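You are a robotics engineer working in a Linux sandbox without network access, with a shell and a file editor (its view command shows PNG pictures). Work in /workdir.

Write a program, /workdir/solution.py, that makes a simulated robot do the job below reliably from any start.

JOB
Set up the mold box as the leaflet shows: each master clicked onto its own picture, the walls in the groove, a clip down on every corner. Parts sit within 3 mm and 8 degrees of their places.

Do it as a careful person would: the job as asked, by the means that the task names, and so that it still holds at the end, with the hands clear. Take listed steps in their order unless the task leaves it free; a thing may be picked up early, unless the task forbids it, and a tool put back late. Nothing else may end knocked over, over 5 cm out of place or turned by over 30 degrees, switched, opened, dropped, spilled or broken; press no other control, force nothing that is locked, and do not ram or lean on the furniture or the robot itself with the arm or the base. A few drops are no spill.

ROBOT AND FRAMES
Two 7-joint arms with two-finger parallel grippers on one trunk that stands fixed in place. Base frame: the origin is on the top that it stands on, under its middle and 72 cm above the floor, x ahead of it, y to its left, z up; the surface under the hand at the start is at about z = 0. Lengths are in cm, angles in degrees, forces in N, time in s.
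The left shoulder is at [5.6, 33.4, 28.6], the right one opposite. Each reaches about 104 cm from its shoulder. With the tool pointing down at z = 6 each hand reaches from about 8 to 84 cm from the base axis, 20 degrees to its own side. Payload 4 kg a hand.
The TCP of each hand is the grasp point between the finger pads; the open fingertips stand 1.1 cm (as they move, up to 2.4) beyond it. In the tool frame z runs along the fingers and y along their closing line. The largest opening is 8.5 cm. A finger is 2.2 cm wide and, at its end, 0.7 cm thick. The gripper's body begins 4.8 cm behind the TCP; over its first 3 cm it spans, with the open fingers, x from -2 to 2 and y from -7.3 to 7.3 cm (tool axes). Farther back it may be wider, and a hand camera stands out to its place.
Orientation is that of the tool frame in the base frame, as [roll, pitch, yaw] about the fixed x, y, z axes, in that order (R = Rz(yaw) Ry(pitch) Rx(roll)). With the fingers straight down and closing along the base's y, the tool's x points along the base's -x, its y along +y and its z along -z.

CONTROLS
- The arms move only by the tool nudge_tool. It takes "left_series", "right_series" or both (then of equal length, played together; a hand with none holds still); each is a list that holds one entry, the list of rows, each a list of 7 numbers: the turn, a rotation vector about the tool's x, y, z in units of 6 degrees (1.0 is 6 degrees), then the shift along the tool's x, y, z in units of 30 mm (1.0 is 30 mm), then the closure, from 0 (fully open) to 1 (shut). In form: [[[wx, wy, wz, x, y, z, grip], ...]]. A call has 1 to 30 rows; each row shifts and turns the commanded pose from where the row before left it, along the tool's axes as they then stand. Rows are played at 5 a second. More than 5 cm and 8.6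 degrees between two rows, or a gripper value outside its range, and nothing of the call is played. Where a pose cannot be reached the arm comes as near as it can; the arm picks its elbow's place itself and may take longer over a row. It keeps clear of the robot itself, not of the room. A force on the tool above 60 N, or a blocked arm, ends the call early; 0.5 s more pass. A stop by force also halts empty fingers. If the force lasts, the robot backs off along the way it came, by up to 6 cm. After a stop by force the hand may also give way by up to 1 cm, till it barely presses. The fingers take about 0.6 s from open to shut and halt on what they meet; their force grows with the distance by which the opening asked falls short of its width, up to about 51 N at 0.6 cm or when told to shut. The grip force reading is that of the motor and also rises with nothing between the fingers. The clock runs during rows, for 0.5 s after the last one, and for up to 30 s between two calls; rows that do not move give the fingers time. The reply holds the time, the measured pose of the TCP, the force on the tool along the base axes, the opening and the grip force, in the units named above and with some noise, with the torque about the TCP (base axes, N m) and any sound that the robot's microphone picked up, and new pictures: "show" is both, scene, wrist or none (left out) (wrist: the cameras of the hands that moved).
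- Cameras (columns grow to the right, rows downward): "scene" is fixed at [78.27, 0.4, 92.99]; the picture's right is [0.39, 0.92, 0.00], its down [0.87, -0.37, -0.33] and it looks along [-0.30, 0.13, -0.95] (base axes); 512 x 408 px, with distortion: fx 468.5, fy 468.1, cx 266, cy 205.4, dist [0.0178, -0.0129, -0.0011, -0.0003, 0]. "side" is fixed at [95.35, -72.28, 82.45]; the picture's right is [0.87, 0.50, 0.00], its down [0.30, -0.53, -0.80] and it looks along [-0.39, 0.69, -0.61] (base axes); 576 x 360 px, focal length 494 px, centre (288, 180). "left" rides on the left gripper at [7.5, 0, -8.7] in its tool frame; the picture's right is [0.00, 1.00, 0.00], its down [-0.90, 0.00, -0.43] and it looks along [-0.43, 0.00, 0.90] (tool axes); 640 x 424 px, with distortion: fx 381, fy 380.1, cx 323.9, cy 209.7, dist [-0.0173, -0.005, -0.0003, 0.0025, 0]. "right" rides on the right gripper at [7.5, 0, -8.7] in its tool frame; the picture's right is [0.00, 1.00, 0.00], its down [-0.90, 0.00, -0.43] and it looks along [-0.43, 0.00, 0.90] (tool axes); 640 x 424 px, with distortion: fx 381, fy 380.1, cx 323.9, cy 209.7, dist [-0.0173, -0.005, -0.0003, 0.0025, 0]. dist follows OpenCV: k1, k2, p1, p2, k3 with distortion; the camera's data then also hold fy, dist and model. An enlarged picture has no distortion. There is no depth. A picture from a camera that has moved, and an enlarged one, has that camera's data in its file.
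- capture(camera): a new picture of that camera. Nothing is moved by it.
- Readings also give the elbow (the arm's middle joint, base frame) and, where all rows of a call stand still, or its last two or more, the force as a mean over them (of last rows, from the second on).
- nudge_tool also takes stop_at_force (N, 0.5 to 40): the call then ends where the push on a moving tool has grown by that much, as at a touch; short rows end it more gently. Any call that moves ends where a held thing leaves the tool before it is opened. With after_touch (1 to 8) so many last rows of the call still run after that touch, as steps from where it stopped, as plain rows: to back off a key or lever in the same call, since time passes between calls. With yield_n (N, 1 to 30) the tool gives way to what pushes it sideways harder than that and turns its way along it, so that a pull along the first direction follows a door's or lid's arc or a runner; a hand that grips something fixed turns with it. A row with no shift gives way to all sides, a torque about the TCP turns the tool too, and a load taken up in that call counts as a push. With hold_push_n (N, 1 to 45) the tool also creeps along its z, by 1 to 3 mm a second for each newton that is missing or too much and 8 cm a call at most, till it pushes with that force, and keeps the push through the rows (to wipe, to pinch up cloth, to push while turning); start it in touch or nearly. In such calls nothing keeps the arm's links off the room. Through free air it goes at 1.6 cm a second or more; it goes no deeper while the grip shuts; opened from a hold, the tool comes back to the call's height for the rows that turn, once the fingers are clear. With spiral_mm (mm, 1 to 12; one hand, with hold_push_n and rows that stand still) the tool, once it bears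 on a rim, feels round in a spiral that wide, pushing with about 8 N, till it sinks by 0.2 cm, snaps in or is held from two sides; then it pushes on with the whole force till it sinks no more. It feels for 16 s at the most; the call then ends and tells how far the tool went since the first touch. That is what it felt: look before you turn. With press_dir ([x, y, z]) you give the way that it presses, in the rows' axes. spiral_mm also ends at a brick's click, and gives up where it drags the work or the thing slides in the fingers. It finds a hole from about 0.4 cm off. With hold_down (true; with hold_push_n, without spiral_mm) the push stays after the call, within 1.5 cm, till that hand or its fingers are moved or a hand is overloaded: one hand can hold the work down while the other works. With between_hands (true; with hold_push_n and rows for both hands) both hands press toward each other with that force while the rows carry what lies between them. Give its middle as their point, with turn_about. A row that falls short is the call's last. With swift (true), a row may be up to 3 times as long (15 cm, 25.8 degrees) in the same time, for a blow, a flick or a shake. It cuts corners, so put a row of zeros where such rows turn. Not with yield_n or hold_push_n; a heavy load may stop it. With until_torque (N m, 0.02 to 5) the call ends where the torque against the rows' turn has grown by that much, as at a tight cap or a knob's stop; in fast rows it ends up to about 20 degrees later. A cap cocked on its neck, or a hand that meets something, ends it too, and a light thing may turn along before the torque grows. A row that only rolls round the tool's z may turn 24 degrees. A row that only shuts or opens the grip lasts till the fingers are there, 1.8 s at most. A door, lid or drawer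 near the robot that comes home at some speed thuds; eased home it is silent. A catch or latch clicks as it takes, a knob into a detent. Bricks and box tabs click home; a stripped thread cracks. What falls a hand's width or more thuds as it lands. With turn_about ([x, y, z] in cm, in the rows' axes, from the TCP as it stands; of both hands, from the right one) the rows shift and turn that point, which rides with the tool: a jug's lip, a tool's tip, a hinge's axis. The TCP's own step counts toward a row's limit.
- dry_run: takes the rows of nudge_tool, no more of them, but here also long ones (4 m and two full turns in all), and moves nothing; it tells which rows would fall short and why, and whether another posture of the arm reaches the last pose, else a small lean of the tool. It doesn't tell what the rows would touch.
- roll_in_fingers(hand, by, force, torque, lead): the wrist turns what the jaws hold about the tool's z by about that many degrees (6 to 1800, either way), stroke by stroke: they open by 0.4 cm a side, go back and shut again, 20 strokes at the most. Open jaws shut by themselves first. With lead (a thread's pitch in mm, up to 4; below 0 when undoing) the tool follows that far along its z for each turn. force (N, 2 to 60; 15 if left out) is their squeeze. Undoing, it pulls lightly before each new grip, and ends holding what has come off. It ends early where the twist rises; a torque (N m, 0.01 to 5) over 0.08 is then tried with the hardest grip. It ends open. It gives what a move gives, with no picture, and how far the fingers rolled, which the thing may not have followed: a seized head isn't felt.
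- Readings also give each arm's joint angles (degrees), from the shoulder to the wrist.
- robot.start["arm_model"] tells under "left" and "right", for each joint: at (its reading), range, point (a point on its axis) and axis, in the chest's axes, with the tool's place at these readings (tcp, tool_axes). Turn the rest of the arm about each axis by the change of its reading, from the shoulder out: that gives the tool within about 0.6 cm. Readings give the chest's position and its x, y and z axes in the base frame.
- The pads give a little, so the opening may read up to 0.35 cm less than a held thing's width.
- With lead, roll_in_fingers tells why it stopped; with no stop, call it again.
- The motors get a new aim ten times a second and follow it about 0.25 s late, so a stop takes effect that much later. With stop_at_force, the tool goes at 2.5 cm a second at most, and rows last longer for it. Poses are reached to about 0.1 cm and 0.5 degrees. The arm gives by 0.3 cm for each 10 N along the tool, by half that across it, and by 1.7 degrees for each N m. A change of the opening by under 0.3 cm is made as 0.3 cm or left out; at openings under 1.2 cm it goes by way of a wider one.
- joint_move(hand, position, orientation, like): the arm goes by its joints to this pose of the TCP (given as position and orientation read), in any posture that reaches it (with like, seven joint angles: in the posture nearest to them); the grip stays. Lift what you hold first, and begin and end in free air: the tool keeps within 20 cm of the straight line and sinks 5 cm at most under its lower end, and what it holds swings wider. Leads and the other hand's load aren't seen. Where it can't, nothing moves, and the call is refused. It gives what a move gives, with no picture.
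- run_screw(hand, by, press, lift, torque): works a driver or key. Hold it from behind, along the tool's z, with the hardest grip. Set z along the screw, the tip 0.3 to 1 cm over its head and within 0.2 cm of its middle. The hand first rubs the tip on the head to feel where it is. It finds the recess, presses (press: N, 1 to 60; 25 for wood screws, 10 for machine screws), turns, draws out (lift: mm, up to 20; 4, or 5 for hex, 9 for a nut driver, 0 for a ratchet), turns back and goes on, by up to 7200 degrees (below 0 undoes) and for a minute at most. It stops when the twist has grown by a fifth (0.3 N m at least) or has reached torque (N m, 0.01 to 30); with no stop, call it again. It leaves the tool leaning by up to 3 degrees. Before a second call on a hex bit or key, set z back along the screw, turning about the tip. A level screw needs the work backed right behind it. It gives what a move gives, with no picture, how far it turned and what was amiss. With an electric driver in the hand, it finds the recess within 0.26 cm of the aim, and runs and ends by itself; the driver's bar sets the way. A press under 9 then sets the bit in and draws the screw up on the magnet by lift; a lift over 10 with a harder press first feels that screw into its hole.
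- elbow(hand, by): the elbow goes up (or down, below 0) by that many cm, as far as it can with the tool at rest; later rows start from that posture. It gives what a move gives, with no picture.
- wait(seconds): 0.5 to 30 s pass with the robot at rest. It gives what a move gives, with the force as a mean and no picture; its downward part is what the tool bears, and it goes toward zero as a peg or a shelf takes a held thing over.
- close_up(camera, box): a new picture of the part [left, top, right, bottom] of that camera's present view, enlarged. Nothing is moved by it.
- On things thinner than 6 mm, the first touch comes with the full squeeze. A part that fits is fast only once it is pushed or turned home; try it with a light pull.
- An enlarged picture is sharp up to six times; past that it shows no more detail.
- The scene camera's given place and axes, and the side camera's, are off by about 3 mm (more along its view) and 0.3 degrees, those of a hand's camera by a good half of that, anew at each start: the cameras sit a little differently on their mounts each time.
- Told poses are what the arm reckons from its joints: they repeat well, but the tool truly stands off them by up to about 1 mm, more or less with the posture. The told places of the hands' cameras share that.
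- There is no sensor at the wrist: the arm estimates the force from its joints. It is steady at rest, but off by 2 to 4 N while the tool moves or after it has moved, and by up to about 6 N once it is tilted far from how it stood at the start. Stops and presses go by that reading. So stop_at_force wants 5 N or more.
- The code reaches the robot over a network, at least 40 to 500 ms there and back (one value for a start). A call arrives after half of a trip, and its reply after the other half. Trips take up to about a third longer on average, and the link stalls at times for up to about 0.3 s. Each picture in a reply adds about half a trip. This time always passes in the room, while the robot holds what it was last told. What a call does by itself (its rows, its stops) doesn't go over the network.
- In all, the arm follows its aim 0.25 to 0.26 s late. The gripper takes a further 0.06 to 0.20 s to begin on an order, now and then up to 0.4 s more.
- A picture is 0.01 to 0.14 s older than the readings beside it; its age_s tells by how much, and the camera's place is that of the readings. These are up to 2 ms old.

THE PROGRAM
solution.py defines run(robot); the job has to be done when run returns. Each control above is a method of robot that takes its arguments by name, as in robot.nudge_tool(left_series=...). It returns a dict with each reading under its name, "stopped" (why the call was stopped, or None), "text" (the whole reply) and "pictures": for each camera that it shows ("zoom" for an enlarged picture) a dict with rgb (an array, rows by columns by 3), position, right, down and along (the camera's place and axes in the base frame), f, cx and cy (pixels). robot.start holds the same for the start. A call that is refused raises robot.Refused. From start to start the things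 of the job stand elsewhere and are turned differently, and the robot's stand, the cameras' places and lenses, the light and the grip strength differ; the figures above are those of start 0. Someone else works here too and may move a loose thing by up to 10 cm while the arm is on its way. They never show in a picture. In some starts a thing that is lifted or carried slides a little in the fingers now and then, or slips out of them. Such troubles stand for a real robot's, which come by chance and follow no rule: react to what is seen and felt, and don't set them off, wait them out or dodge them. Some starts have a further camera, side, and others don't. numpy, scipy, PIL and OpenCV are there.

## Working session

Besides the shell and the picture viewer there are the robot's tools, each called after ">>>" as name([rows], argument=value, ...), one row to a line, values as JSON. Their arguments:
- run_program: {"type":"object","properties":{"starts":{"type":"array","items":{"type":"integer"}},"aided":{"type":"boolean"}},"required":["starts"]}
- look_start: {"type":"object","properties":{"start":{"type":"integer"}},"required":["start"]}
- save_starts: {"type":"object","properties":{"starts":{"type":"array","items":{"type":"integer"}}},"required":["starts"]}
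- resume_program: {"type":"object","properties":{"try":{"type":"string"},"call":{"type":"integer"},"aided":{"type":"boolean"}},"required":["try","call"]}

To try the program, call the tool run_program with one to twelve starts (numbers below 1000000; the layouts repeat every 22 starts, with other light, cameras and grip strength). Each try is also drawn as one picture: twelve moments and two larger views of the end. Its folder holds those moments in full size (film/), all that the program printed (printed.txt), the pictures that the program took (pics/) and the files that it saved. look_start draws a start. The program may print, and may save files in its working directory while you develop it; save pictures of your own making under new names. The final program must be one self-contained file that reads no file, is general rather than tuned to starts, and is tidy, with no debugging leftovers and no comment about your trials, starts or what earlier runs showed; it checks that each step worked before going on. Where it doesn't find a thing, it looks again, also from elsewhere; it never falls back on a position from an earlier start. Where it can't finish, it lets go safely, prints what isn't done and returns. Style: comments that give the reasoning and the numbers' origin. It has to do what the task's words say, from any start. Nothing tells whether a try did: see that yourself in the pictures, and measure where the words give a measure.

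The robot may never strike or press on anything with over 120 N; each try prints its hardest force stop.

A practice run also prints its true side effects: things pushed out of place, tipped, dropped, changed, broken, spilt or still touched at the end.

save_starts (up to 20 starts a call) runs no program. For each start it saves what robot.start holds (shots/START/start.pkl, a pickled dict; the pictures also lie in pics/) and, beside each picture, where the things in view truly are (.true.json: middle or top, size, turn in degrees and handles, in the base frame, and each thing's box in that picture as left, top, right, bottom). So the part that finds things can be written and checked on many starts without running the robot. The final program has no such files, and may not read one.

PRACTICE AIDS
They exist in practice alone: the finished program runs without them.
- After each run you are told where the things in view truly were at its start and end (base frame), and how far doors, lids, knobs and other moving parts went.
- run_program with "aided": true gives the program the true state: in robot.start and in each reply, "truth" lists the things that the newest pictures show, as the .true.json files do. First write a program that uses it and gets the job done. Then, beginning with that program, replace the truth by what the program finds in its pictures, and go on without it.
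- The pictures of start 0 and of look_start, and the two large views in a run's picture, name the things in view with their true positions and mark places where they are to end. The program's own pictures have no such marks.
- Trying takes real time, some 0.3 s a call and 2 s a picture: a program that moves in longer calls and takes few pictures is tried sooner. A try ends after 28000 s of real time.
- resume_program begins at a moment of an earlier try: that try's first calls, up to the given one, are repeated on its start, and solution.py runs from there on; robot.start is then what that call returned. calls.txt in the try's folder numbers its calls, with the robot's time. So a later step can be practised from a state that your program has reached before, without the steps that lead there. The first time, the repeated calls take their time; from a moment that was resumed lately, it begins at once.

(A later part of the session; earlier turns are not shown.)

```bash
cd /workdir && cat src/70_survey.py src/60_grips.py
```

```text
# -------------------------------------------------------------------------- moving about

OVER_ALL = Box.between((0, -100, 0), (120, 100, 7.2))  # the finished box is 7 cm high
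RESTING_JOINTS = [-13, 8, 0, 88, 0, 84, 145]  # elbow up and a little outward, for either arm


class Robot:
    """The arms and cameras at the bench: getting about, and finding things."""

    def __init__(self, robot):
        self.robot = robot
        self.hands = [Hand(robot, side) for side in ("left", "right")]
        self.cameras = [Camera(robot, name) for name in ("scene", "side") if name in robot.start["pictures"]]
        self.bench = Bench()
        self.oriented = False
        self.mirages = []  # what a far camera took for a part, and a close look didn't find
        self.mishaps = collections.Counter()  # for each hand and grip

    def other(self, hand):
        return self.hands[hand is self.hands[0]]

    def route(self, hand, goal):
        """Up, across and down to the goal, no higher than needed, so that nothing can fall far."""
        obstacles = [OVER_ALL]
        if self.bench.leaflet:
            obstacles.append(LEAFLET.moved(self.bench.leaflet))
        if not self.other(hand).parked:
            obstacles += self.other(hand).boxes(self.other(hand).pose)
        for height in range(10 if self.bench.leaflet else 36, 39, 2):
            up, across = hand.pose.raised(height), goal.raised(height)
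            poses = hand.path([up, across], 6, 20)[len(hand.path([up], 6, 20)) - 1:]
            if all(gap(hand.boxes(pose), obstacles) > 0.8 for pose in poses):
                break
        return [up, across, goal]

    def travel(self, hand, goal, alone=True):
        if alone:
            self.park(self.other(hand))
        hand.move(*self.route(hand, goal))
        hand.settle(goal, 0.3)

    def park(self, hand):
        """Takes the hand aside, out of the scene camera's view, and resets the arm's posture."""
        if hand.parked:
            return
        hand.move(*self.route(hand, hand.facing(np.array([42, 42 * hand.outward, 36]), 35)))
        if abs(hand.reading("joint angles") - RESTING_JOINTS).max() > 30:
            try:
                hand.note(self.robot.joint_move(hand=hand.side, position=hand.reading("position").tolist(),
                                                orientation=hand.reading("orientation").tolist(), like=RESTING_JOINTS))
            except self.robot.Refused:
                pass  # the arm works in its present posture too
        hand.parked = True

    def handiest(self, p):
        return min(self.hands, key=lambda hand: hand.strain(hand.facing(p, 160)))

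    def sight_plate(self, camera, guess, load=None):
        """The plate's pose in an enlarged picture, or None if it isn't near the guess."""
        covered = [part.kind for part in self.bench.seated(PEG_X) if part.home]
        shape, view = plate_shape(*covered), camera.zoom(guess(PLATE.corners), 2.0)
        # Walls count a little wider, since the groove's lips hardly show beside them.
        view.blockers += [Box(guess @ part.seat, part.shape.box.half + (-0.05 if part.kind in covered else 0.25))
                          for part in self.bench.seated()]
        if load:
            view.blockers.append(load)
        # Until a far camera is corrected, its distance is off, and so the plate's size in it.
        freedom = SLIDING if self.oriented else motions([Z], [X, Y, Z])
        fits = [Fit(shape, refine(shape, guess, [view], COARSE + FINE, freedom), [view])]
        if fits[0].quality < 0.85 or not self.bench.plate:
            for end in (0,) if covered else (0, 180):  # only the pictures tell its ends apart
                near = slid(shape, [guess @ flat(0, 0, 0, end + yaw) for yaw in np.arange(-7.5, 8, 1.5)], view, square(1.8, 0.12))
                fits.append(Fit(shape, refine(shape, near, [view], COARSE + FINE, freedom), [view]))
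        fit = best(fits)
        dbg('plate', camera.name, [round(f.quality, 2) for f in fits], round(fit.length), D(guess.inverse() @ fit.pose), view=view, items=[(shape, fit.pose)])  #dbg
        return fit.pose if fit.quality > 0.6 and fit.length > 15 else None

    def find_plate(self):
        for camera in self.cameras * 2:
            pose = self.bench.plate and self.sight_plate(camera, self.bench.plate)
            if not pose:
                guess = self.bench.find_plate(camera.whole())
                if self.bench.plate and turned(guess, self.bench.plate) > 90:
                    guess = guess @ flat(0, 0, 0, 180)
                pose = self.sight_plate(camera, guess)
            if pose:
                ray = pose.p - camera.mount.p
                return self.bench.put_plate(pose.shifted(ray * (PLATE_TOP - pose.p[2]) / ray[2]))
        raise Setback("the plate isn't to be seen")

    def get_bearings(self):
        """Finds plate, board and leaflet, and uses the plate to correct every camera's pose."""
        bench = self.bench
        for hand in self.hands:
            self.park(hand)
        self.find_plate()
        view = self.cameras[0].whole()
        bench.find_board(view)
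        bench.find_leaflet(view)
        for hand in self.hands:
            views, mounts = [], []
            for twist in (40, 150, 260):
                self.travel(hand, hand.facing(bench.plate.p + 12 * Z, twist))
                views.append(hand.camera.zoom(bench.plate(PLATE.corners), 2.5))
                mounts.append(hand.reckoned.inverse() @ views[-1].told)
            hand.camera.mount = mean_pose(mounts)
            hand.camera.correction, bench.plate = calibrate(views, bench.plate)
            dbg('calibrated', D(hand.camera.correction), D(bench.plate), Fit(PLATE, bench.plate, views).quality)  #dbg
            if Fit(PLATE, bench.plate, views).quality < 0.75:
                hand.camera.correction = Pose()
                raise Setback("the plate has moved")
        self.park(hand)
        for camera in self.cameras:
            seen = self.sight_plate(camera, bench.plate)
            if seen and np.linalg.norm(seen.p - bench.plate.p) < 4:
                camera.correction = camera.mount.inverse() @ bench.plate @ seen.inverse() @ camera.mount @ camera.correction
        view = self.cameras[0].whole()
        bench.find_board(view)
        bench.find_leaflet(view)
        self.oriented = True

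    def picture_of(self, camera, points, margin, but=None):
        """An enlarged picture that knows which walls, holders and seated parts are in the way."""
        view = camera.zoom(points, margin)
        view.blockers += [part.box for part in self.bench.parts if (part.kind in WALLS or part.seat) and part is not but]
        view.blockers += self.bench.holders
        return view

    def sight_part(self, camera, part):
        """Looks for a loose part where it is believed to be. Returns the picture if it is there."""
        bench, wall = self.bench, part.kind in WALLS
        view = self.picture_of(camera, part.pose(part.shape.corners), 2.5 if wall else 1.5, part)
        if wall:
            kind, fit = bench.identify(bench.loose_walls(), view, part.pose.p, 2.8)
        else:
            kind, fits = part.kind, bench.fits(part.kind, view, [slid(part.shape, [part.pose], view, square(0.8, 0.05))])
            if not fits or best(fits).quality < CONVINCING[kind] + 0.05:
                fits.append(bench.identify([kind], view, part.pose.p, 1.4)[1])
            fit = best(filter(None, fits))
        dbg('sight', camera.name, kind, fit and (round(fit.quality, 2), round(getattr(fit, 'share', 1), 2), D(fit.pose), D(part.pose.inverse() @ fit.pose)), truth(part.kind, part.pose), view=view, items=[(SHAPES[kind or part.kind], fit.pose if fit else part.pose)])  #dbg
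        if not fit or fit.quality < CONVINCING[kind] - 0.08:
            return None
        part.kind, part.shape = kind, SHAPES[kind]
        unmoved = alike(part.shape, fit.pose, part.pose, 1.0, 15)
        part.keyed &= kind != "star" or unmoved
        part.seen_close = bool(camera.hand) or part.seen_close and unmoved
        part.lies_at(fit.pose)
        bench.note_holder(part)
        return view

    def discover(self, camera):
        """Examines what stands out in a camera's view until the kit is complete.

        A hand's camera also checks what only the far ones have seen, and overrules them.
        """
        bench, close = self.bench, bool(camera.hand)

        def settled(parts):
            return any(part.seat or part.seen_close or not close for part in parts)

        for spot, wall in bench.spots(camera.whole()):
            peers = [part for part in (bench.loose if wall else bench.parts) if (part.kind in WALLS) == wall]
            known = [part for part in peers if gap([Box(Pose(spot), (0, 0, 0))], [part.box]) < 0.4]
            kinds = [kind for kind in bench.missing() if (kind in WALLS) == wall]
            if not kinds or settled(known):
                continue
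            view = self.picture_of(camera, spot, 10 if wall else 4, *known[:1])
            kinds = bench.loose_walls() if wall else sorted({*kinds, *[part.kind for part in known]})
            kind, fit = bench.identify(kinds, view, spot, 4 if wall else 2)
            dbg('spot', camera.name, np.round(spot, 1), fit and (kind, round(fit.quality, 2), round(fit.length), D(fit.pose), truth(kind, fit.pose)), view=view, items=[(SHAPES[kind], fit.pose)] if fit else [])  #dbg
            if not fit or fit.quality < CONVINCING[kind] or fit.length < 5:
                continue
            # A picture on the plate looks much like its master.
            if kind in PEG_X and fit.quality < 0.85 and np.linalg.norm(fit.pose.p - bench.plate((PEG_X[kind], 0, 0.5))) < 2:
                continue
            if not close and any(old.kind == kind and alike(old.shape, old.pose, fit.pose, 1.0) for old in self.mirages):
                continue
            same = [part for part in peers if np.linalg.norm(part.pose.p - fit.pose.p) < (2.8 if wall else 1.0)]
            if not settled(same):
                bench.parts = [part for part in bench.parts if part not in same]
                if kind in bench.missing():
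                    part = Part(kind, fit.pose)
                    part.lies_at(fit.pose)
                    part.seen_close = close
                    bench.parts.append(part)
                    bench.note_holder(part)

    def forget(self, part):
        self.bench.parts.remove(part)
        self.mirages.append(part)

    def survey(self):
        """Checks the loose parts from afar and finds the missing ones, from close by if need be."""
        bench = self.bench
        for hand in self.hands:
            self.park(hand)
        for part in bench.loose:
            if not self.sight_part(self.cameras[0], part):
                bench.parts.remove(part)
        for camera in self.cameras:
            if bench.missing():
                self.discover(camera)
        for x, y in itertools.product((0, -22, 22), (-9, 9)):
            if bench.missing():
                hand = self.handiest(bench.board((x, y, 0)))
                self.travel(hand, self.overlook(hand, bench.board((x, y, 0)), 24, 20))
                self.discover(hand.camera)

    def overlook(self, hand, point, height, twist):
        """A pose above the point, moved off the leaflet as far as need be."""
        for shift in range(0, 20, 2):
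            pose = hand.facing(point + height * Z - shift * self.bench.leaflet.R[:, 1], twist)
            if gap(hand.boxes(pose), [LEAFLET.moved(self.bench.leaflet)]) > 2:
                break
        return pose

    def sits(self, camera, part):
        """Whether a picture shows the part in its seat. Being too high shows as a shift, since
        the camera looks at a slant. A wall may lean by 4 degrees in the groove, 3 mm at its top."""
        wall = part.kind in WALLS
        pose, shape = part.pose, IN_SEAT[part.kind]
        view = camera.zoom(pose(shape.corners), 1.0)
        if wall:
            view.blockers += [other.box for other in self.bench.seated() if other is not part]
            dbg('teal', np.round(view.cover(self.bench.panes(view, part), pose(shape.corners)), 2))  #dbg
            if view.cover(self.bench.panes(view, part), pose(shape.corners))[0] < UNSURE + 0.05:
                return False
        axes = pose.R.T[wall:2]  # a wall's ends seldom show, and the groove holds it lengthwise
        near = slid(shape, [pose], view, square(0.5, 0.05)[:, wall:2] @ axes)
        fit = Fit(shape, refine(shape, near, [view], COARSE[2:] + FINE, motions([Z], axes)), [view])
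        dbg('sits', camera.name, part.kind, round(fit.quality, 2), round(fit.length), D(pose.inverse() @ fit.pose), truth(part.kind, pose), view=view, items=[(shape, fit.pose)])  #dbg
        return fit.quality > CONVINCING[part.kind] - 0.15 and alike(shape, fit.pose, pose, 0.5 if wall else 0.3, 8)


# ---------------------------------------------------------------------------------- grips

# The lines along which a part sits steadily between the pads: an angle, and a point on the
# line. They meet two points against one, a flat against a curve, or two flats or curves.
STEADY_PINCHES = {
    "heart": [(90, (0, 0)), (0, (0, 0.535)), (-41, (-0.69, 0.535)), (41, (0.69, 0.535))],
    "star": [(90 + 72 * i, (0, 0)) for i in range(5)],
    "drop": [(90, (0, 0)), (0, (0, -0.4)), (25, (0, -0.4)), (-25, (0, -0.4))],
    "clip": [(0, (0, 0)), (90, (0, 0))],
}
SPARE = 0.45  # between each open pad and the part, at the least
TOUCH_DOWN = 0.25  # a leaning fingertip may meet the ground this much before the part does


class Grip:
    """A pose of the tool in a part's frame. Only a neat one serves to put the part in place."""

    def __init__(self, shape, middle, across, along, reach, shift, cost, neat=False):
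        spans = shape.corners @ across
        self.width = np.ptp(spans)
        R = np.c_[np.cross(across, along), across, along]
        middle = middle + across * ((spans.max() + spans.min()) / 2 - middle @ across)
        self.pose = Pose(middle + R @ (shift, 0, reach - fingertip(self.width)), R)
        self.cost, self.neat = cost, neat

    def boxes(self, tool):
        return moved(fingers(self.width, self.width + 2 * SPARE) + HAND_BODY, tool)

    def can_stand(self, shape):
        """Whether the hand stays above the ground when it stands the part up."""
        tool = stood(shape, self.pose) @ self.pose
        return tool.R[2, 2] < -0.5 and gap(self.boxes(tool), [Box.between((-99, -99, -99), (99, 99, -TOUCH_DOWN))]) > 0.11


def stood(shape, tool):
    """How a part is put down on the ground, for this pose of the tool in its frame. Where the
    hand would have to lean far, the part is left tipped by up to 20 degrees, and settles flat."""
    excess = np.clip(angle_between(tool.R[:, 2], -Z) - 25, 0, 20)
    pose = Pose(R=turn(excess * unit(np.cross(tool.R[:, 2], -Z))))
    return pose.shifted(-pose(shape.corners)[:, 2].min() * Z)


def small_grips(kind):
    """Pinches across a master or clip, from all round, with the fingertips by reach beyond its
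    middle. The deepest leaves them 3 mm above a master's base, or 9 mm below a clip's top."""
    pinches = [(angle, point, 0) for angle, point in STEADY_PINCHES[kind]]
    if kind != "clip":
        pinches += [(angle, (0, 0), 2) for angle in range(5, 180, 15)]
    deepest = 0.1 if kind == "clip" else 0.25
    for (angle, point, cost), lean, sign, less in itertools.product(
            pinches, range(-165, 181, 15), (-1, 1), (0, 0.15, 0.35)):
        across = sign * turn(angle * Z) @ X
        for shift in (0,) if lean % 180 == 0 else (0, -0.4, 0.4):
            yield Grip(SHAPES[kind], np.array([*point, 0.0]), across, turn(lean * across) @ -Z, deepest - less,
                       shift, cost + 4 * less + abs(shift), neat=cost == lean == 0 and less < 0.2)


def wall_grips(kind):
    """Pinches of a wall's faces from its top edge, and of its edges for when it lies flat."""
    shape = SHAPES[kind]
    for sign, x in itertools.product((-1, 1), (0, -1, 1, -2, 2)):
        yield Grip(shape, np.array([x, 0, WALL_HALF]), sign * Y, -Z, 2.2, 0, abs(x), neat=abs(x) < 2)
        for along in (-Y, Y):
            yield Grip(shape, np.array([1.1 * x, 0, 0]), sign * Z, along, 0.13, 0, 1)


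GRIPS = {kind: list((wall_grips if kind in WALLS else small_grips)(kind)) for kind in KIT}

# Where each part belongs in the plate's frame, in the leaflet's order. The star goes first
# because it may have to be held any way round, for which it needs room on both sides.
WALL_Z = WALL_HALF - GROOVE_DEPTH
SEATS = ([(kind, flat(PEG_X[kind], 0, MASTER_HALF)) for kind in ("star", "heart", "drop")]
         + [("long wall", flat(0, s * GROOVE_Y, WALL_Z)) for s in (-1, 1)]
         + [("short wall", flat(s * GROOVE_X, 0, WALL_Z, 90)) for s in (-1, 1)]
         + [("clip", flat(x, y, WALL_Z + WALL_HALF - CLIP_SLOT + CLIP_HALF)) for x, y in rectangle(GROOVE_X, GROOVE_Y)])
CLIP_LEFT_TO_PRESS = 0.45  # a wall passes under one finger, so a clip is let go this far above its seat


class Load:
    """A part in a hand."""

    def __init__(self, part, held, width, grip):
        self.part, self.held, self.width, self.grip = part, held, width, grip
```

```bash
cd /workdir && cat src/50_bench.py src/20_shapes.py
```

```text
# ---------------------------------------------------------------------------------- bench

KIT = {"star": 1, "heart": 1, "drop": 1, "long wall": 2, "short wall": 2, "clip": 4}
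WALLS = ("long wall", "short wall")
# The share of a model's edges that a true fit finds. Walls show fewer, being translucent.
CONVINCING = {"star": 0.75, "heart": 0.75, "drop": 0.75, "clip": 0.68, "long wall": 0.5, "short wall": 0.5}
UNSURE = 0.35  # the share of teal pixels that speaks neither for nor against a wall
HUES = {"heart": -10, "clip": 29, "star": 53, "drop": 222}  # pink, orange, yellow and blue
LEAFLET_LEAN = Pose(R=turn(-27 * X))  # about its lower edge, which is the x axis of its frame
LEAFLET = Box.between((-21.5, -0.8, 0), (21.5, 1.5, 30.2)).moved(LEAFLET_LEAN)
TABLE = Box.between((0, -100, -10), (120, 100, 0))
PLATE_BOX = Box.between((*PLATE_HALF, 0), (-PLATE_HALF[0], -PLATE_HALF[1], BOARD_TOP - PLATE_TOP))
HOLDER = Box.between((-2.9, -0.8, -WALL_HALF), (2.9, 0.8, 1.4 - WALL_HALF))  # in its wall's frame


def tealness(image):
    red, green, blue = np.moveaxis(image, 2, 0)
    return np.minimum(green, blue) - red - 0.5 * abs(blue - green)


def has_hue(hue, kind):
    return abs((hue - HUES[kind] + 180) % 360 - 180) < 18


class Part:
    def __init__(self, kind, pose):
        self.kind, self.shape, self.pose = kind, SHAPES[kind], pose
        self.seat = None  # its pose in the plate's frame, once it has been put in place
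        self.home = False  # whether it has also been pressed down, where that is needed
        self.keyed = kind != "star"  # whether it is known how its socket is turned
        self.seen_close = False

    @property
    def box(self):
        return self.shape.box.moved(self.pose)

    def lies_at(self, pose):
        """Takes on a pose that was seen, in the turn nearest to the last, but a wall top up."""
        self.pose = self.shape.nearest_twin(pose, self.pose)
        if self.kind in WALLS and self.pose.tilt() > 91:
            self.pose = self.pose @ Pose(R=turn(180 * X))


class Bench:
    """Where the things on the table are believed to be."""

    def __init__(self):
        self.plate = self.board = self.leaflet = None
        self.parts, self.holders = [], []

    @property
    def loose(self):
        return [part for part in self.parts if not part.seat]

    def seated(self, kinds=KIT):
        return [part for part in self.parts if part.seat and part.kind in kinds]

    def loose_walls(self):
        """The kinds of wall that aren't all in the groove."""
        return [kind for kind in WALLS if len(self.seated([kind])) < KIT[kind]]

    def missing(self):
        return [kind for kind, count in KIT.items() if sum(part.kind == kind for part in self.parts) < count]

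    def note_holder(self, part):
        """A wall that stands on the board stands in a holder, which stays there."""
        if part.kind in WALLS and part.pose.tilt() < 10 and abs(part.pose.p[2] - BOARD_TOP - WALL_HALF) < 0.3:
            holder = HOLDER.moved(part.pose)
            self.holders = [holder] + [other for other in self.holders if gap([holder], [other]) > 0]

    def ground(self, points):
        """The height of plate, board or table under the points; rims count for the lower one."""
        heights = np.zeros(len(points))
        for pose, half, top in ((self.board, BOARD_HALF, BOARD_TOP), (self.plate, PLATE_HALF, PLATE_TOP)):
            heights[(abs(pose.inverse()(points)[:, :2]) < np.subtract(half, 0.5)).all(1)] = top
        return heights

    def hover(self, shape, pose):
        """How far the part is above the ground."""
        corners = pose(shape.corners)
        return (corners[:, 2] - self.ground(corners)).min()

    def grounded(self, shape, pose, eye):
        """The pose slid along the line of sight until the part touches the ground."""
        ray = pose.p - eye
        for _ in range(2):
            pose = pose.shifted(-ray * self.hover(shape, pose) / ray[2])
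        return pose

    def obstacles(self, but=None):
        """Everything that stands on the table or the board."""
        return [PLATE_BOX.moved(self.plate), LEAFLET.moved(self.leaflet), *self.holders,
                *[part.box for part in self.parts if part is not but]]

    def clearance(self, boxes, but=None):
        """How clear the boxes are; the ground's height is known better, so its gap counts more."""
        return min(3 * gap(boxes, [TABLE, BOARD.box.moved(self.board), PLATE_BOX.moved(self.plate)]),
                   gap(boxes, self.obstacles(but)[1:]))

    def put_plate(self, pose):
        self.plate = pose
        for part in self.seated():
            part.pose = pose @ part.seat

    def find_plate(self, view):
        """Roughly where the white plate is, anywhere in reach."""
        return scan(view, view.smooth.min(2), np.vstack([border(6.9, 5.15), border(4.8, 3.0)]), border(9.2, 7.4),
                    lattice(np.arange(20, 75, 0.7), np.arange(-40, 40, 0.7), PLATE_TOP), range(0, 180, 6))

    def find_board(self, view):
        """The board lies round the plate, and is bluer than the wooden table."""
        board = scan(view, view.smooth[..., 2] / (view.smooth[..., 0] + 1), border(29.3, 15.3), border(31, 17),
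                     square(12, 0.6) + (*self.plate.p[:2], BOARD_TOP),
                     heading(self.plate.R[:, 0]) + np.arange(-15, 16, 1.5))
        self.board = refine(BOARD, board, [view], (0.5, 0.4, 0.3, 0.2, 0.2), SLIDING)

    def find_leaflet(self, view):
        """The white leaflet leans back from the board's long edge that is nearer the robot."""
        def margin(half_width, bottom):
            return LEAFLET_LEAN([(x, 0, bottom) for x in np.linspace(-half_width, half_width, 16)]
                                + [(s * half_width, 0, z) for s in (-1, 1) for z in np.arange(2, 16, 1.5)])

        front = self.board @ flat(0, 0, 0, 0 if self.board.R[:, 1] @ self.board.p < 0 else 180)
        white = cv2.morphologyEx(view.smooth.min(2), cv2.MORPH_CLOSE, np.ones((5, 5)))
        self.leaflet = scan(view, white, margin(20.3, 0.7), margin(22, -1),
                            front(lattice(np.arange(-22, 22, 0.7), np.arange(15, 34, 0.7), -BOARD_TOP)),
                            heading(front.R[:, 0]) + np.arange(-16, 17, 2))

    def fits(self, kind, view, guesses):
        """The fits near the guesses, for a part that rests on something.

        A picture tells a part's distance only to about 2 %. Within that the part is taken to
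        touch the ground, and to lie flat unless a tilted pose fits clearly better.
        """
        shape, eye, fits = SHAPES[kind], view.camera.p, []
        for guess in guesses:
            if kind in WALLS and abs(guess.R[2]).max() > 0.9999:
                guess = self.grounded(shape, guess, eye)
                pose = slid(shape, [Pose(guess.p, turn(yaw * Z) @ guess.R) for yaw in np.arange(-4, 4.1, 1)],
                            view, square(0.4, 0.05))
            else:
                pose = refine(shape, guess, [view], COARSE + FINE)
            up = max((*pose.R.T, *-pose.R.T), key=lambda axis: axis[2])
            hover, doubt = self.hover(shape, pose), 0.15 + 0.025 * np.linalg.norm(pose.p - eye)
            if angle_between(up, Z) < 25:
                level = self.grounded(shape, Pose(pose.p, turn(swing(up, Z)) @ pose.R), eye)
                fits.append(Fit(shape, refine(shape, level, [view], COARSE[2:] + FINE, SLIDING), [view]))
                fits[-1].merit += 0.05 * fits[-1].length
            if abs(hover) < doubt and angle_between(up, Z) > (20 if kind in WALLS else 9):
                fits.append(Fit(shape, pose, [view]))
                fits[-1].pose = self.grounded(shape, pose, eye)
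            elif doubt < hover < 7:
                fits.append(Fit(shape, pose, [view]))
                fits[-1].merit -= 0.1 * fits[-1].length
        return [fit for fit in fits if self.credible(kind, view, fit.pose)]

    def credible(self, kind, view, pose):
        """A fit doesn't count if it is mostly hidden, goes through something else, or has the
        wrong colour. A glossy top may glare white; a master still differs from all around it."""
        shape, solid = SHAPES[kind], [PLATE_BOX.moved(self.plate), *[part.box for part in self.seated(WALLS)]]
        if kind in WALLS:
            return gap([shape.box.moved(pose)], solid) > -0.4
        solid += self.holders + [part.box for part in self.loose if part.kind in WALLS]
        inside = pose(0.7 * shape.points)
        shown = view.shows(inside) & ~view.falls_on([LEAFLET.moved(self.leaflet)], inside)
        if shown.mean() < 0.4 or gap([Box(pose, (0.3, 0.3, 0.3))], solid) < 0:
            return False
        colours = view.sample(view.project(inside[shown])[None])
        hue, saturation, value = cv2.cvtColor(colours, cv2.COLOR_RGB2HSV)[0].T
        around = view.smooth[view.outline(pose(1.4 * shape.corners)) & ~view.outline(pose(1.1 * shape.corners))]
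        blends = np.linalg.norm(around - np.median(colours[0], axis=0), axis=1) < 16  # grey levels
        return ((has_hue(hue, kind) | (saturation < 0.25) & (value > 170)).mean() > 0.6
                and (kind == "clip" or blends.sum() < 0.15 * len(blends)))

    def identify(self, kinds, view, near, slack):
        """Which of the kinds lies within slack of near, and how, as (kind, fit).

        A tilted pane can look like any other, so walls are first tried standing and lying flat.
        Edge-on, their length shows mainly in how much of the teal patch they cover; an empty
        holder has much the same edges, but isn't teal.
        """
        def lying(tilt, yaws):
            return [turn(yaw * Z) @ turn(tilt * X) for yaw in yaws]

        found = []
        rounds = [[(near, None), *[(near, lying(tilt, range(0, 360, 8))) for tilt in (0, 90, 180)]]]
        if kinds[0] in WALLS:
            rounds = [[(view.on_level(view.project(near), BOARD_TOP + height), lying(tilt, range(0, 180, 3)))
                       for tilt, height in ((0, WALL_HALF), (90, 0.25))], [(near, None)]]
            panes = self.panes(view)
        for searches in rounds:
            for kind, (middle, attitudes) in itertools.product(kinds, searches):
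                shape = SHAPES[kind]
                for fit in self.fits(kind, view, search(shape, view, middle, slack, 2 + (kind in WALLS) if attitudes else 8, attitudes)):
                    if kind in WALLS:
                        share, area = view.cover(panes, fit.pose(shape.corners))
                        fit.merit += 6 * (share - UNSURE) * area
                        fit.share = share  #dbg
                        if share < UNSURE + 0.05:
                            continue
                    found.append((kind, fit))
            kind, fit = max(found, key=lambda pair: pair[1].merit, default=(None, None))
            if fit and fit.quality > CONVINCING[kind]:
                break
        return kind, fit

    def panes(self, view, but=None):
        """How much each pixel looks like a wall that isn't yet accounted for: teal, or glaring."""
        image = view.smooth * self.white_balance(view)
        glare = (image.mean(2) / 25 - 5) * ~view.outline(self.plate(PLATE.corners))
        panes = np.clip(np.maximum(tealness(image) / 8, glare), 0, 1)
        for part in self.seated(WALLS):
            if part is not but:
                panes[view.outline(part.pose(part.shape.corners))] = UNSURE
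        return panes

    def white_balance(self, view):
        """The factors that turn the board into a grey of 100."""
        points = self.board(lattice(np.arange(-29, 29, 0.5), np.arange(-15, 15, 0.5), 0))
        points = points[view.shows(points) & (self.ground(points) == BOARD_TOP)]
        colours = view.sample(view.project(points)[None])[0] if len(points) > 50 else view.smooth.reshape(-1, 3)
        return 100 / np.maximum(np.median(colours, axis=0), 1)

    def spots(self, view):
        """Places in a wide picture that stand out from the surface around them, as (place,
        whether it is like a wall): first the walls, then the rest with the likeliest first."""
        xs, ys = np.arange(-42, 42, 0.25), np.arange(-26, 26, 0.25)
        points = self.board(lattice(xs, ys, 1.0))
        grid = points.reshape(len(xs), len(ys), 3)
        image = view.sample(view.project(grid), view.rgb) * self.white_balance(view)

        def on(boxes):
            return view.falls_on([Box(box.pose, box.half + 0.4) for box in boxes], points).reshape(grid.shape[:2])

        valid = view.shows(points).reshape(grid.shape[:2]) & ~on([LEAFLET.moved(self.leaflet)])
        valid = cv2.erode(valid.astype(np.uint8), np.ones((5, 5), np.uint8))
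        teal = valid * (tealness(image) > 6) * ~on([part.box for part in self.seated(WALLS)])
        _, _, stats, middles = cv2.connectedComponentsWithStats(cv2.morphologyEx(teal, cv2.MORPH_CLOSE, np.ones((5, 5))))
        for area, (column, row) in sorted(zip(stats[1:, 4], middles[1:].tolist()), reverse=True)[:8]:
            if area > 25:
                yield view.on_level(view.project(grid[int(row), int(column)]), BOARD_TOP + WALL_HALF), True
        # A part differs from its surroundings in every direction, which edges and strips don't.
        # The wider ring is for two clips that touch.
        image = cv2.GaussianBlur(image, (0, 0), 1.5)
        salience = np.max([np.min([np.linalg.norm(image - np.roll(image, shift, (0, 1)), axis=2)
                                   for shift in arc((0, 0), radius / 0.25, 0, 346).round().astype(int)], 0) / radius
                           for radius in (2.3, 4.2)], 0)
        salience[on(self.obstacles())] *= 0.2  # what is known already comes last
        salience = cv2.GaussianBlur(salience, (0, 0), 2.5) * valid
        hue, saturation, _ = np.moveaxis(cv2.cvtColor(image, cv2.COLOR_RGB2HSV), 2, 0)
        promise = salience * (0.3 + saturation * np.any([has_hue(hue, kind) for kind in HUES], 0))
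        peaks = (salience == cv2.dilate(salience, np.ones((9, 9)))) & (salience > 1.5)
        for spot in grid[peaks][np.argsort(-promise[peaks])[:16]]:
            yield spot, False

# --------------------------------------------------------------------------------- models
# All sizes were measured in enlarged pictures from a calibrated hand camera.

BOARD_HALF, BOARD_TOP = (30, 16), 1.0  # the board lies on the table, whose top is z = 0
PLATE_HALF, PLATE_TOP = (7.5, 5.75), 2.4
GROOVE_X, GROOVE_Y = 6.0, 4.25  # the groove's middle lines
GROOVE_HALF, GROOVE_DEPTH = 0.27, 0.8
PEG_X = {"heart": -3.7, "star": 0.0, "drop": 3.7}
PEG_HEIGHT = 0.5
SOCKET_HALF = 0.315
MASTER_HALF = 0.55
WALL_HALF = 2.4
WALL_LENGTHS = {"long wall": 6.25, "short wall": 3.95}  # half of each
CLIP_HALF, CLIP_SLOT = 0.8, 1.0  # half its height; the depth of its crossed slots


def rectangle(a, b, centre=(0, 0)):
    return np.array([(a, b), (-a, b), (-a, -b), (a, -b)], float) + centre


def arc(centre, radius, start, end):
    a = np.radians(np.linspace(start, end, int(abs(end - start) / 14) + 1))
    return np.c_[np.cos(a), np.sin(a)] * radius + centre


def heart_outline():
    lobe = arc((0.69, 0.535), 0.815, -41.0, 147.8)
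    return np.vstack([[(0, -1.5)], lobe, lobe[-2::-1] * (-1, 1)])


def star_outline():
    a = np.radians(90 + 36 * np.arange(10))
    return np.c_[np.cos(a), np.sin(a)] * np.tile([1.58, 0.845], 5)[:, None]


def drop_outline():
    return np.vstack([[(0, 1.6)], arc((0, -0.4), 1.08, 147.3, 392.7)])


def ring(outline, z):
    return np.c_[outline, np.full(len(outline), z)]


def loft(*rings):
    """The edges (start, end, normal, normal) of a solid through rings that run anticlockwise
    and are listed from the bottom up."""
    n = len(rings[0])
    sides = [unit(np.cross(np.roll(a, -1, 0) - a, b - a)) for a, b in zip(rings, rings[1:])]
    faces = [np.tile(-Z, (n, 1)), *sides, np.tile(Z, (n, 1))]
    edges = []
    for k, a in enumerate(rings):
        edges += zip(a, np.roll(a, -1, 0), faces[k], faces[k + 1])
    for a, b, side in zip(rings, rings[1:], sides):
        edges += zip(a, b, side, np.roll(side, 1, 0))
    return edges


def drawn(outline, z, normal=Z):
    """The edges of a figure in a level face."""
    points = ring(outline, z)
    return [(a, b, normal, normal) for a, b in zip(points, np.roll(points, -1, 0))]


class Shape:
    """Points along a thing's edges, and the prisms (outline, bottom, top) that it is made of."""

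    CELL = 0.04  # the grid on which the thing hides its own edges
    ROUND = np.cos(np.radians(25))  # faces that meet at a flatter angle form a curved side

    def __init__(self, edges, prisms=(), spacing=0.15, symmetry=(np.eye(3),)):
        rows = []
        for a, b, n1, n2 in edges:
            length = np.linalg.norm(b - a)
            count = max(1, round(length / spacing))
            rows += [(a + (b - a) * (i + 0.5) / count, (b - a) / length, n1, n2, length / count)
                     for i in range(count)]
        self.points, self.tangents, self.n1, self.n2, self.lengths = map(np.array, zip(*rows))
        meet = (self.n1 * self.n2).sum(1)
        self.curved = (meet > self.ROUND) & (meet < 0.9999)
        self.corners = np.array([p for edge in edges for p in edge[:2]])
        self.box = Box.between(self.corners.min(0), self.corners.max(0))
        self.radius = np.linalg.norm(self.corners, axis=1).max()
        self.symmetry = symmetry
        self.solid = None
        if prisms:
            self.cells = int(self.radius / self.CELL) + 2
            self.solid = np.zeros((2 * self.cells,) * 3, bool)
            for outline, bottom, top in prisms:
                layer = np.zeros(self.solid.shape[:2], np.uint8)
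                cv2.fillPoly(layer, [self.cell(outline)[:, ::-1].astype(np.int32)], 1)
                # Shrunk by a cell, so that a face doesn't hide its own edges.
                layer = cv2.erode(layer, np.ones((3, 3), np.uint8)) > 0
                self.solid[layer, self.cell(bottom) + 1:self.cell(top)] = True

    def cell(self, points):
        return np.clip(np.floor(np.divide(points, self.CELL)).astype(int) + self.cells,
                       0, 2 * self.cells - 1)

    def visible(self, eye):
        """Which edge points show from an eye given in the thing's frame."""
        rays = unit(eye - self.points)
        a, b = (rays * self.n1).sum(1), (rays * self.n2).sum(1)
        seen = np.where(self.curved, a * b < 0, np.maximum(a, b) > 0.02)
        if self.solid is not None:
            steps = np.arange(0.1, 1.5 * self.radius, 0.14)[:, None, None]
            seen[seen] = ~self.solid[tuple(self.cell(self.points[seen] + steps * rays[seen]).T)].any(1)
        return seen

    def silhouette(self):
        """The same thing without the edges inside its outline."""
        shape = copy.copy(self)
        shape.curved = np.ones_like(self.curved)
        return shape

    def nearest_twin(self, pose, other):
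        """Of the poses in which the thing looks the same, the one turned most like the other."""
        return max((Pose(pose.p, pose.R @ S) for S in self.symmetry),
                   key=lambda twin: np.trace(twin.R.T @ other.R))


def turns_about_z(count):
    return [turn(360 / count * i * Z) for i in range(count)]


def master_shape(outline, socket=True, symmetry=1):
    edges = loft(ring(outline, -MASTER_HALF), ring(outline, MASTER_HALF))
    if socket:
        edges += drawn(rectangle(SOCKET_HALF, SOCKET_HALF), -MASTER_HALF, -Z)
    return Shape(edges, [(outline, -MASTER_HALF, MASTER_HALF)], symmetry=turns_about_z(symmetry))


def clip_shape(shoulder):
    """A square cap on four chamfered legs. The shoulder is its profile, as (half width, z)."""
    roof = CLIP_SLOT - CLIP_HALF
    edges = loft(*[ring(rectangle(half, half), z) for half, z in [(1.3, roof), *shoulder]])
    prisms = [(rectangle(1.27, 1.27), roof, CLIP_HALF - 0.04)]
    for centre in rectangle(0.79, 0.79):
        leg = rectangle(0.51, 0.51, centre)
        foot = rectangle(0.31, 0.31, centre)
        edges += [edge for edge in loft(ring(foot, -CLIP_HALF), ring(leg, 0.2 - CLIP_HALF), ring(leg, roof))
                  if edge[3][2] < 0.5]  # but not the leg's top, which lies against the cap
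        prisms += [(leg, 0.2 - CLIP_HALF, roof), (foot, -CLIP_HALF, 0)]
    return Shape(edges, prisms, symmetry=turns_about_z(4))


def wall_shape(half_length, sunk=0.0):
    """A pane 5 mm thick, chamfered all round at top and bottom, so the same either way up."""
    levels = [(0, sunk - WALL_HALF)] if sunk else [(0.14, -WALL_HALF), (0, 0.15 - WALL_HALF)]
    levels += [(0, WALL_HALF - 0.15), (0.14, WALL_HALF)]
    return Shape(loft(*[ring(rectangle(half_length - less, 0.25 - less), z) for less, z in levels]),
                 spacing=0.3, symmetry=[np.eye(3), *turn(180 * np.eye(3))])


@functools.cache
def plate_shape(*masters):
    """The rim, both lips of the groove, and the three pictures or the tops of the masters that
    cover them. The frame is in the plate's top face."""
    edges = drawn(rectangle(*PLATE_HALF), 0)
    for lip in (-GROOVE_HALF, GROOVE_HALF):
        edges += drawn(rectangle(GROOVE_X + lip, GROOVE_Y + lip), 0)
    for name, outline in OUTLINES.items():
        size, z = (1, 2 * MASTER_HALF) if name in masters else (0.985, 0)
        edges += drawn(size * outline + (PEG_X[name], 0), z)
    return Shape(edges, spacing=0.3)


OUTLINES = {"heart": heart_outline(), "star": star_outline(), "drop": drop_outline()}
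SHAPES = {
    "heart": master_shape(OUTLINES["heart"]),
    "star": master_shape(OUTLINES["star"], symmetry=5),
    "drop": master_shape(OUTLINES["drop"]),
    "clip": clip_shape([(1.28, CLIP_HALF - 0.03)]),  # from afar its rounded edges look sharp
    **{kind: wall_shape(half) for kind, half in WALL_LENGTHS.items()},
}
# For measuring from close by. Edges that show through a wall would mislead.
EXACT = {**SHAPES, "clip": clip_shape(arc((1.12, CLIP_HALF - 0.18), 0.18, 0, 90)),
         **{kind: SHAPES[kind].silhouette() for kind in WALL_LENGTHS}}
IN_SEAT = {**EXACT, **{kind: wall_shape(half, GROOVE_DEPTH).silhouette() for kind, half in WALL_LENGTHS.items()}}
PLATE = plate_shape()
SOCKET = Shape(drawn(rectangle(SOCKET_HALF, SOCKET_HALF), -MASTER_HALF, -Z), spacing=0.05)
BOARD = Shape(loft(*[ring(rectangle(*BOARD_HALF), z) for z in (-BOARD_TOP, 0)]), spacing=1.5)
```

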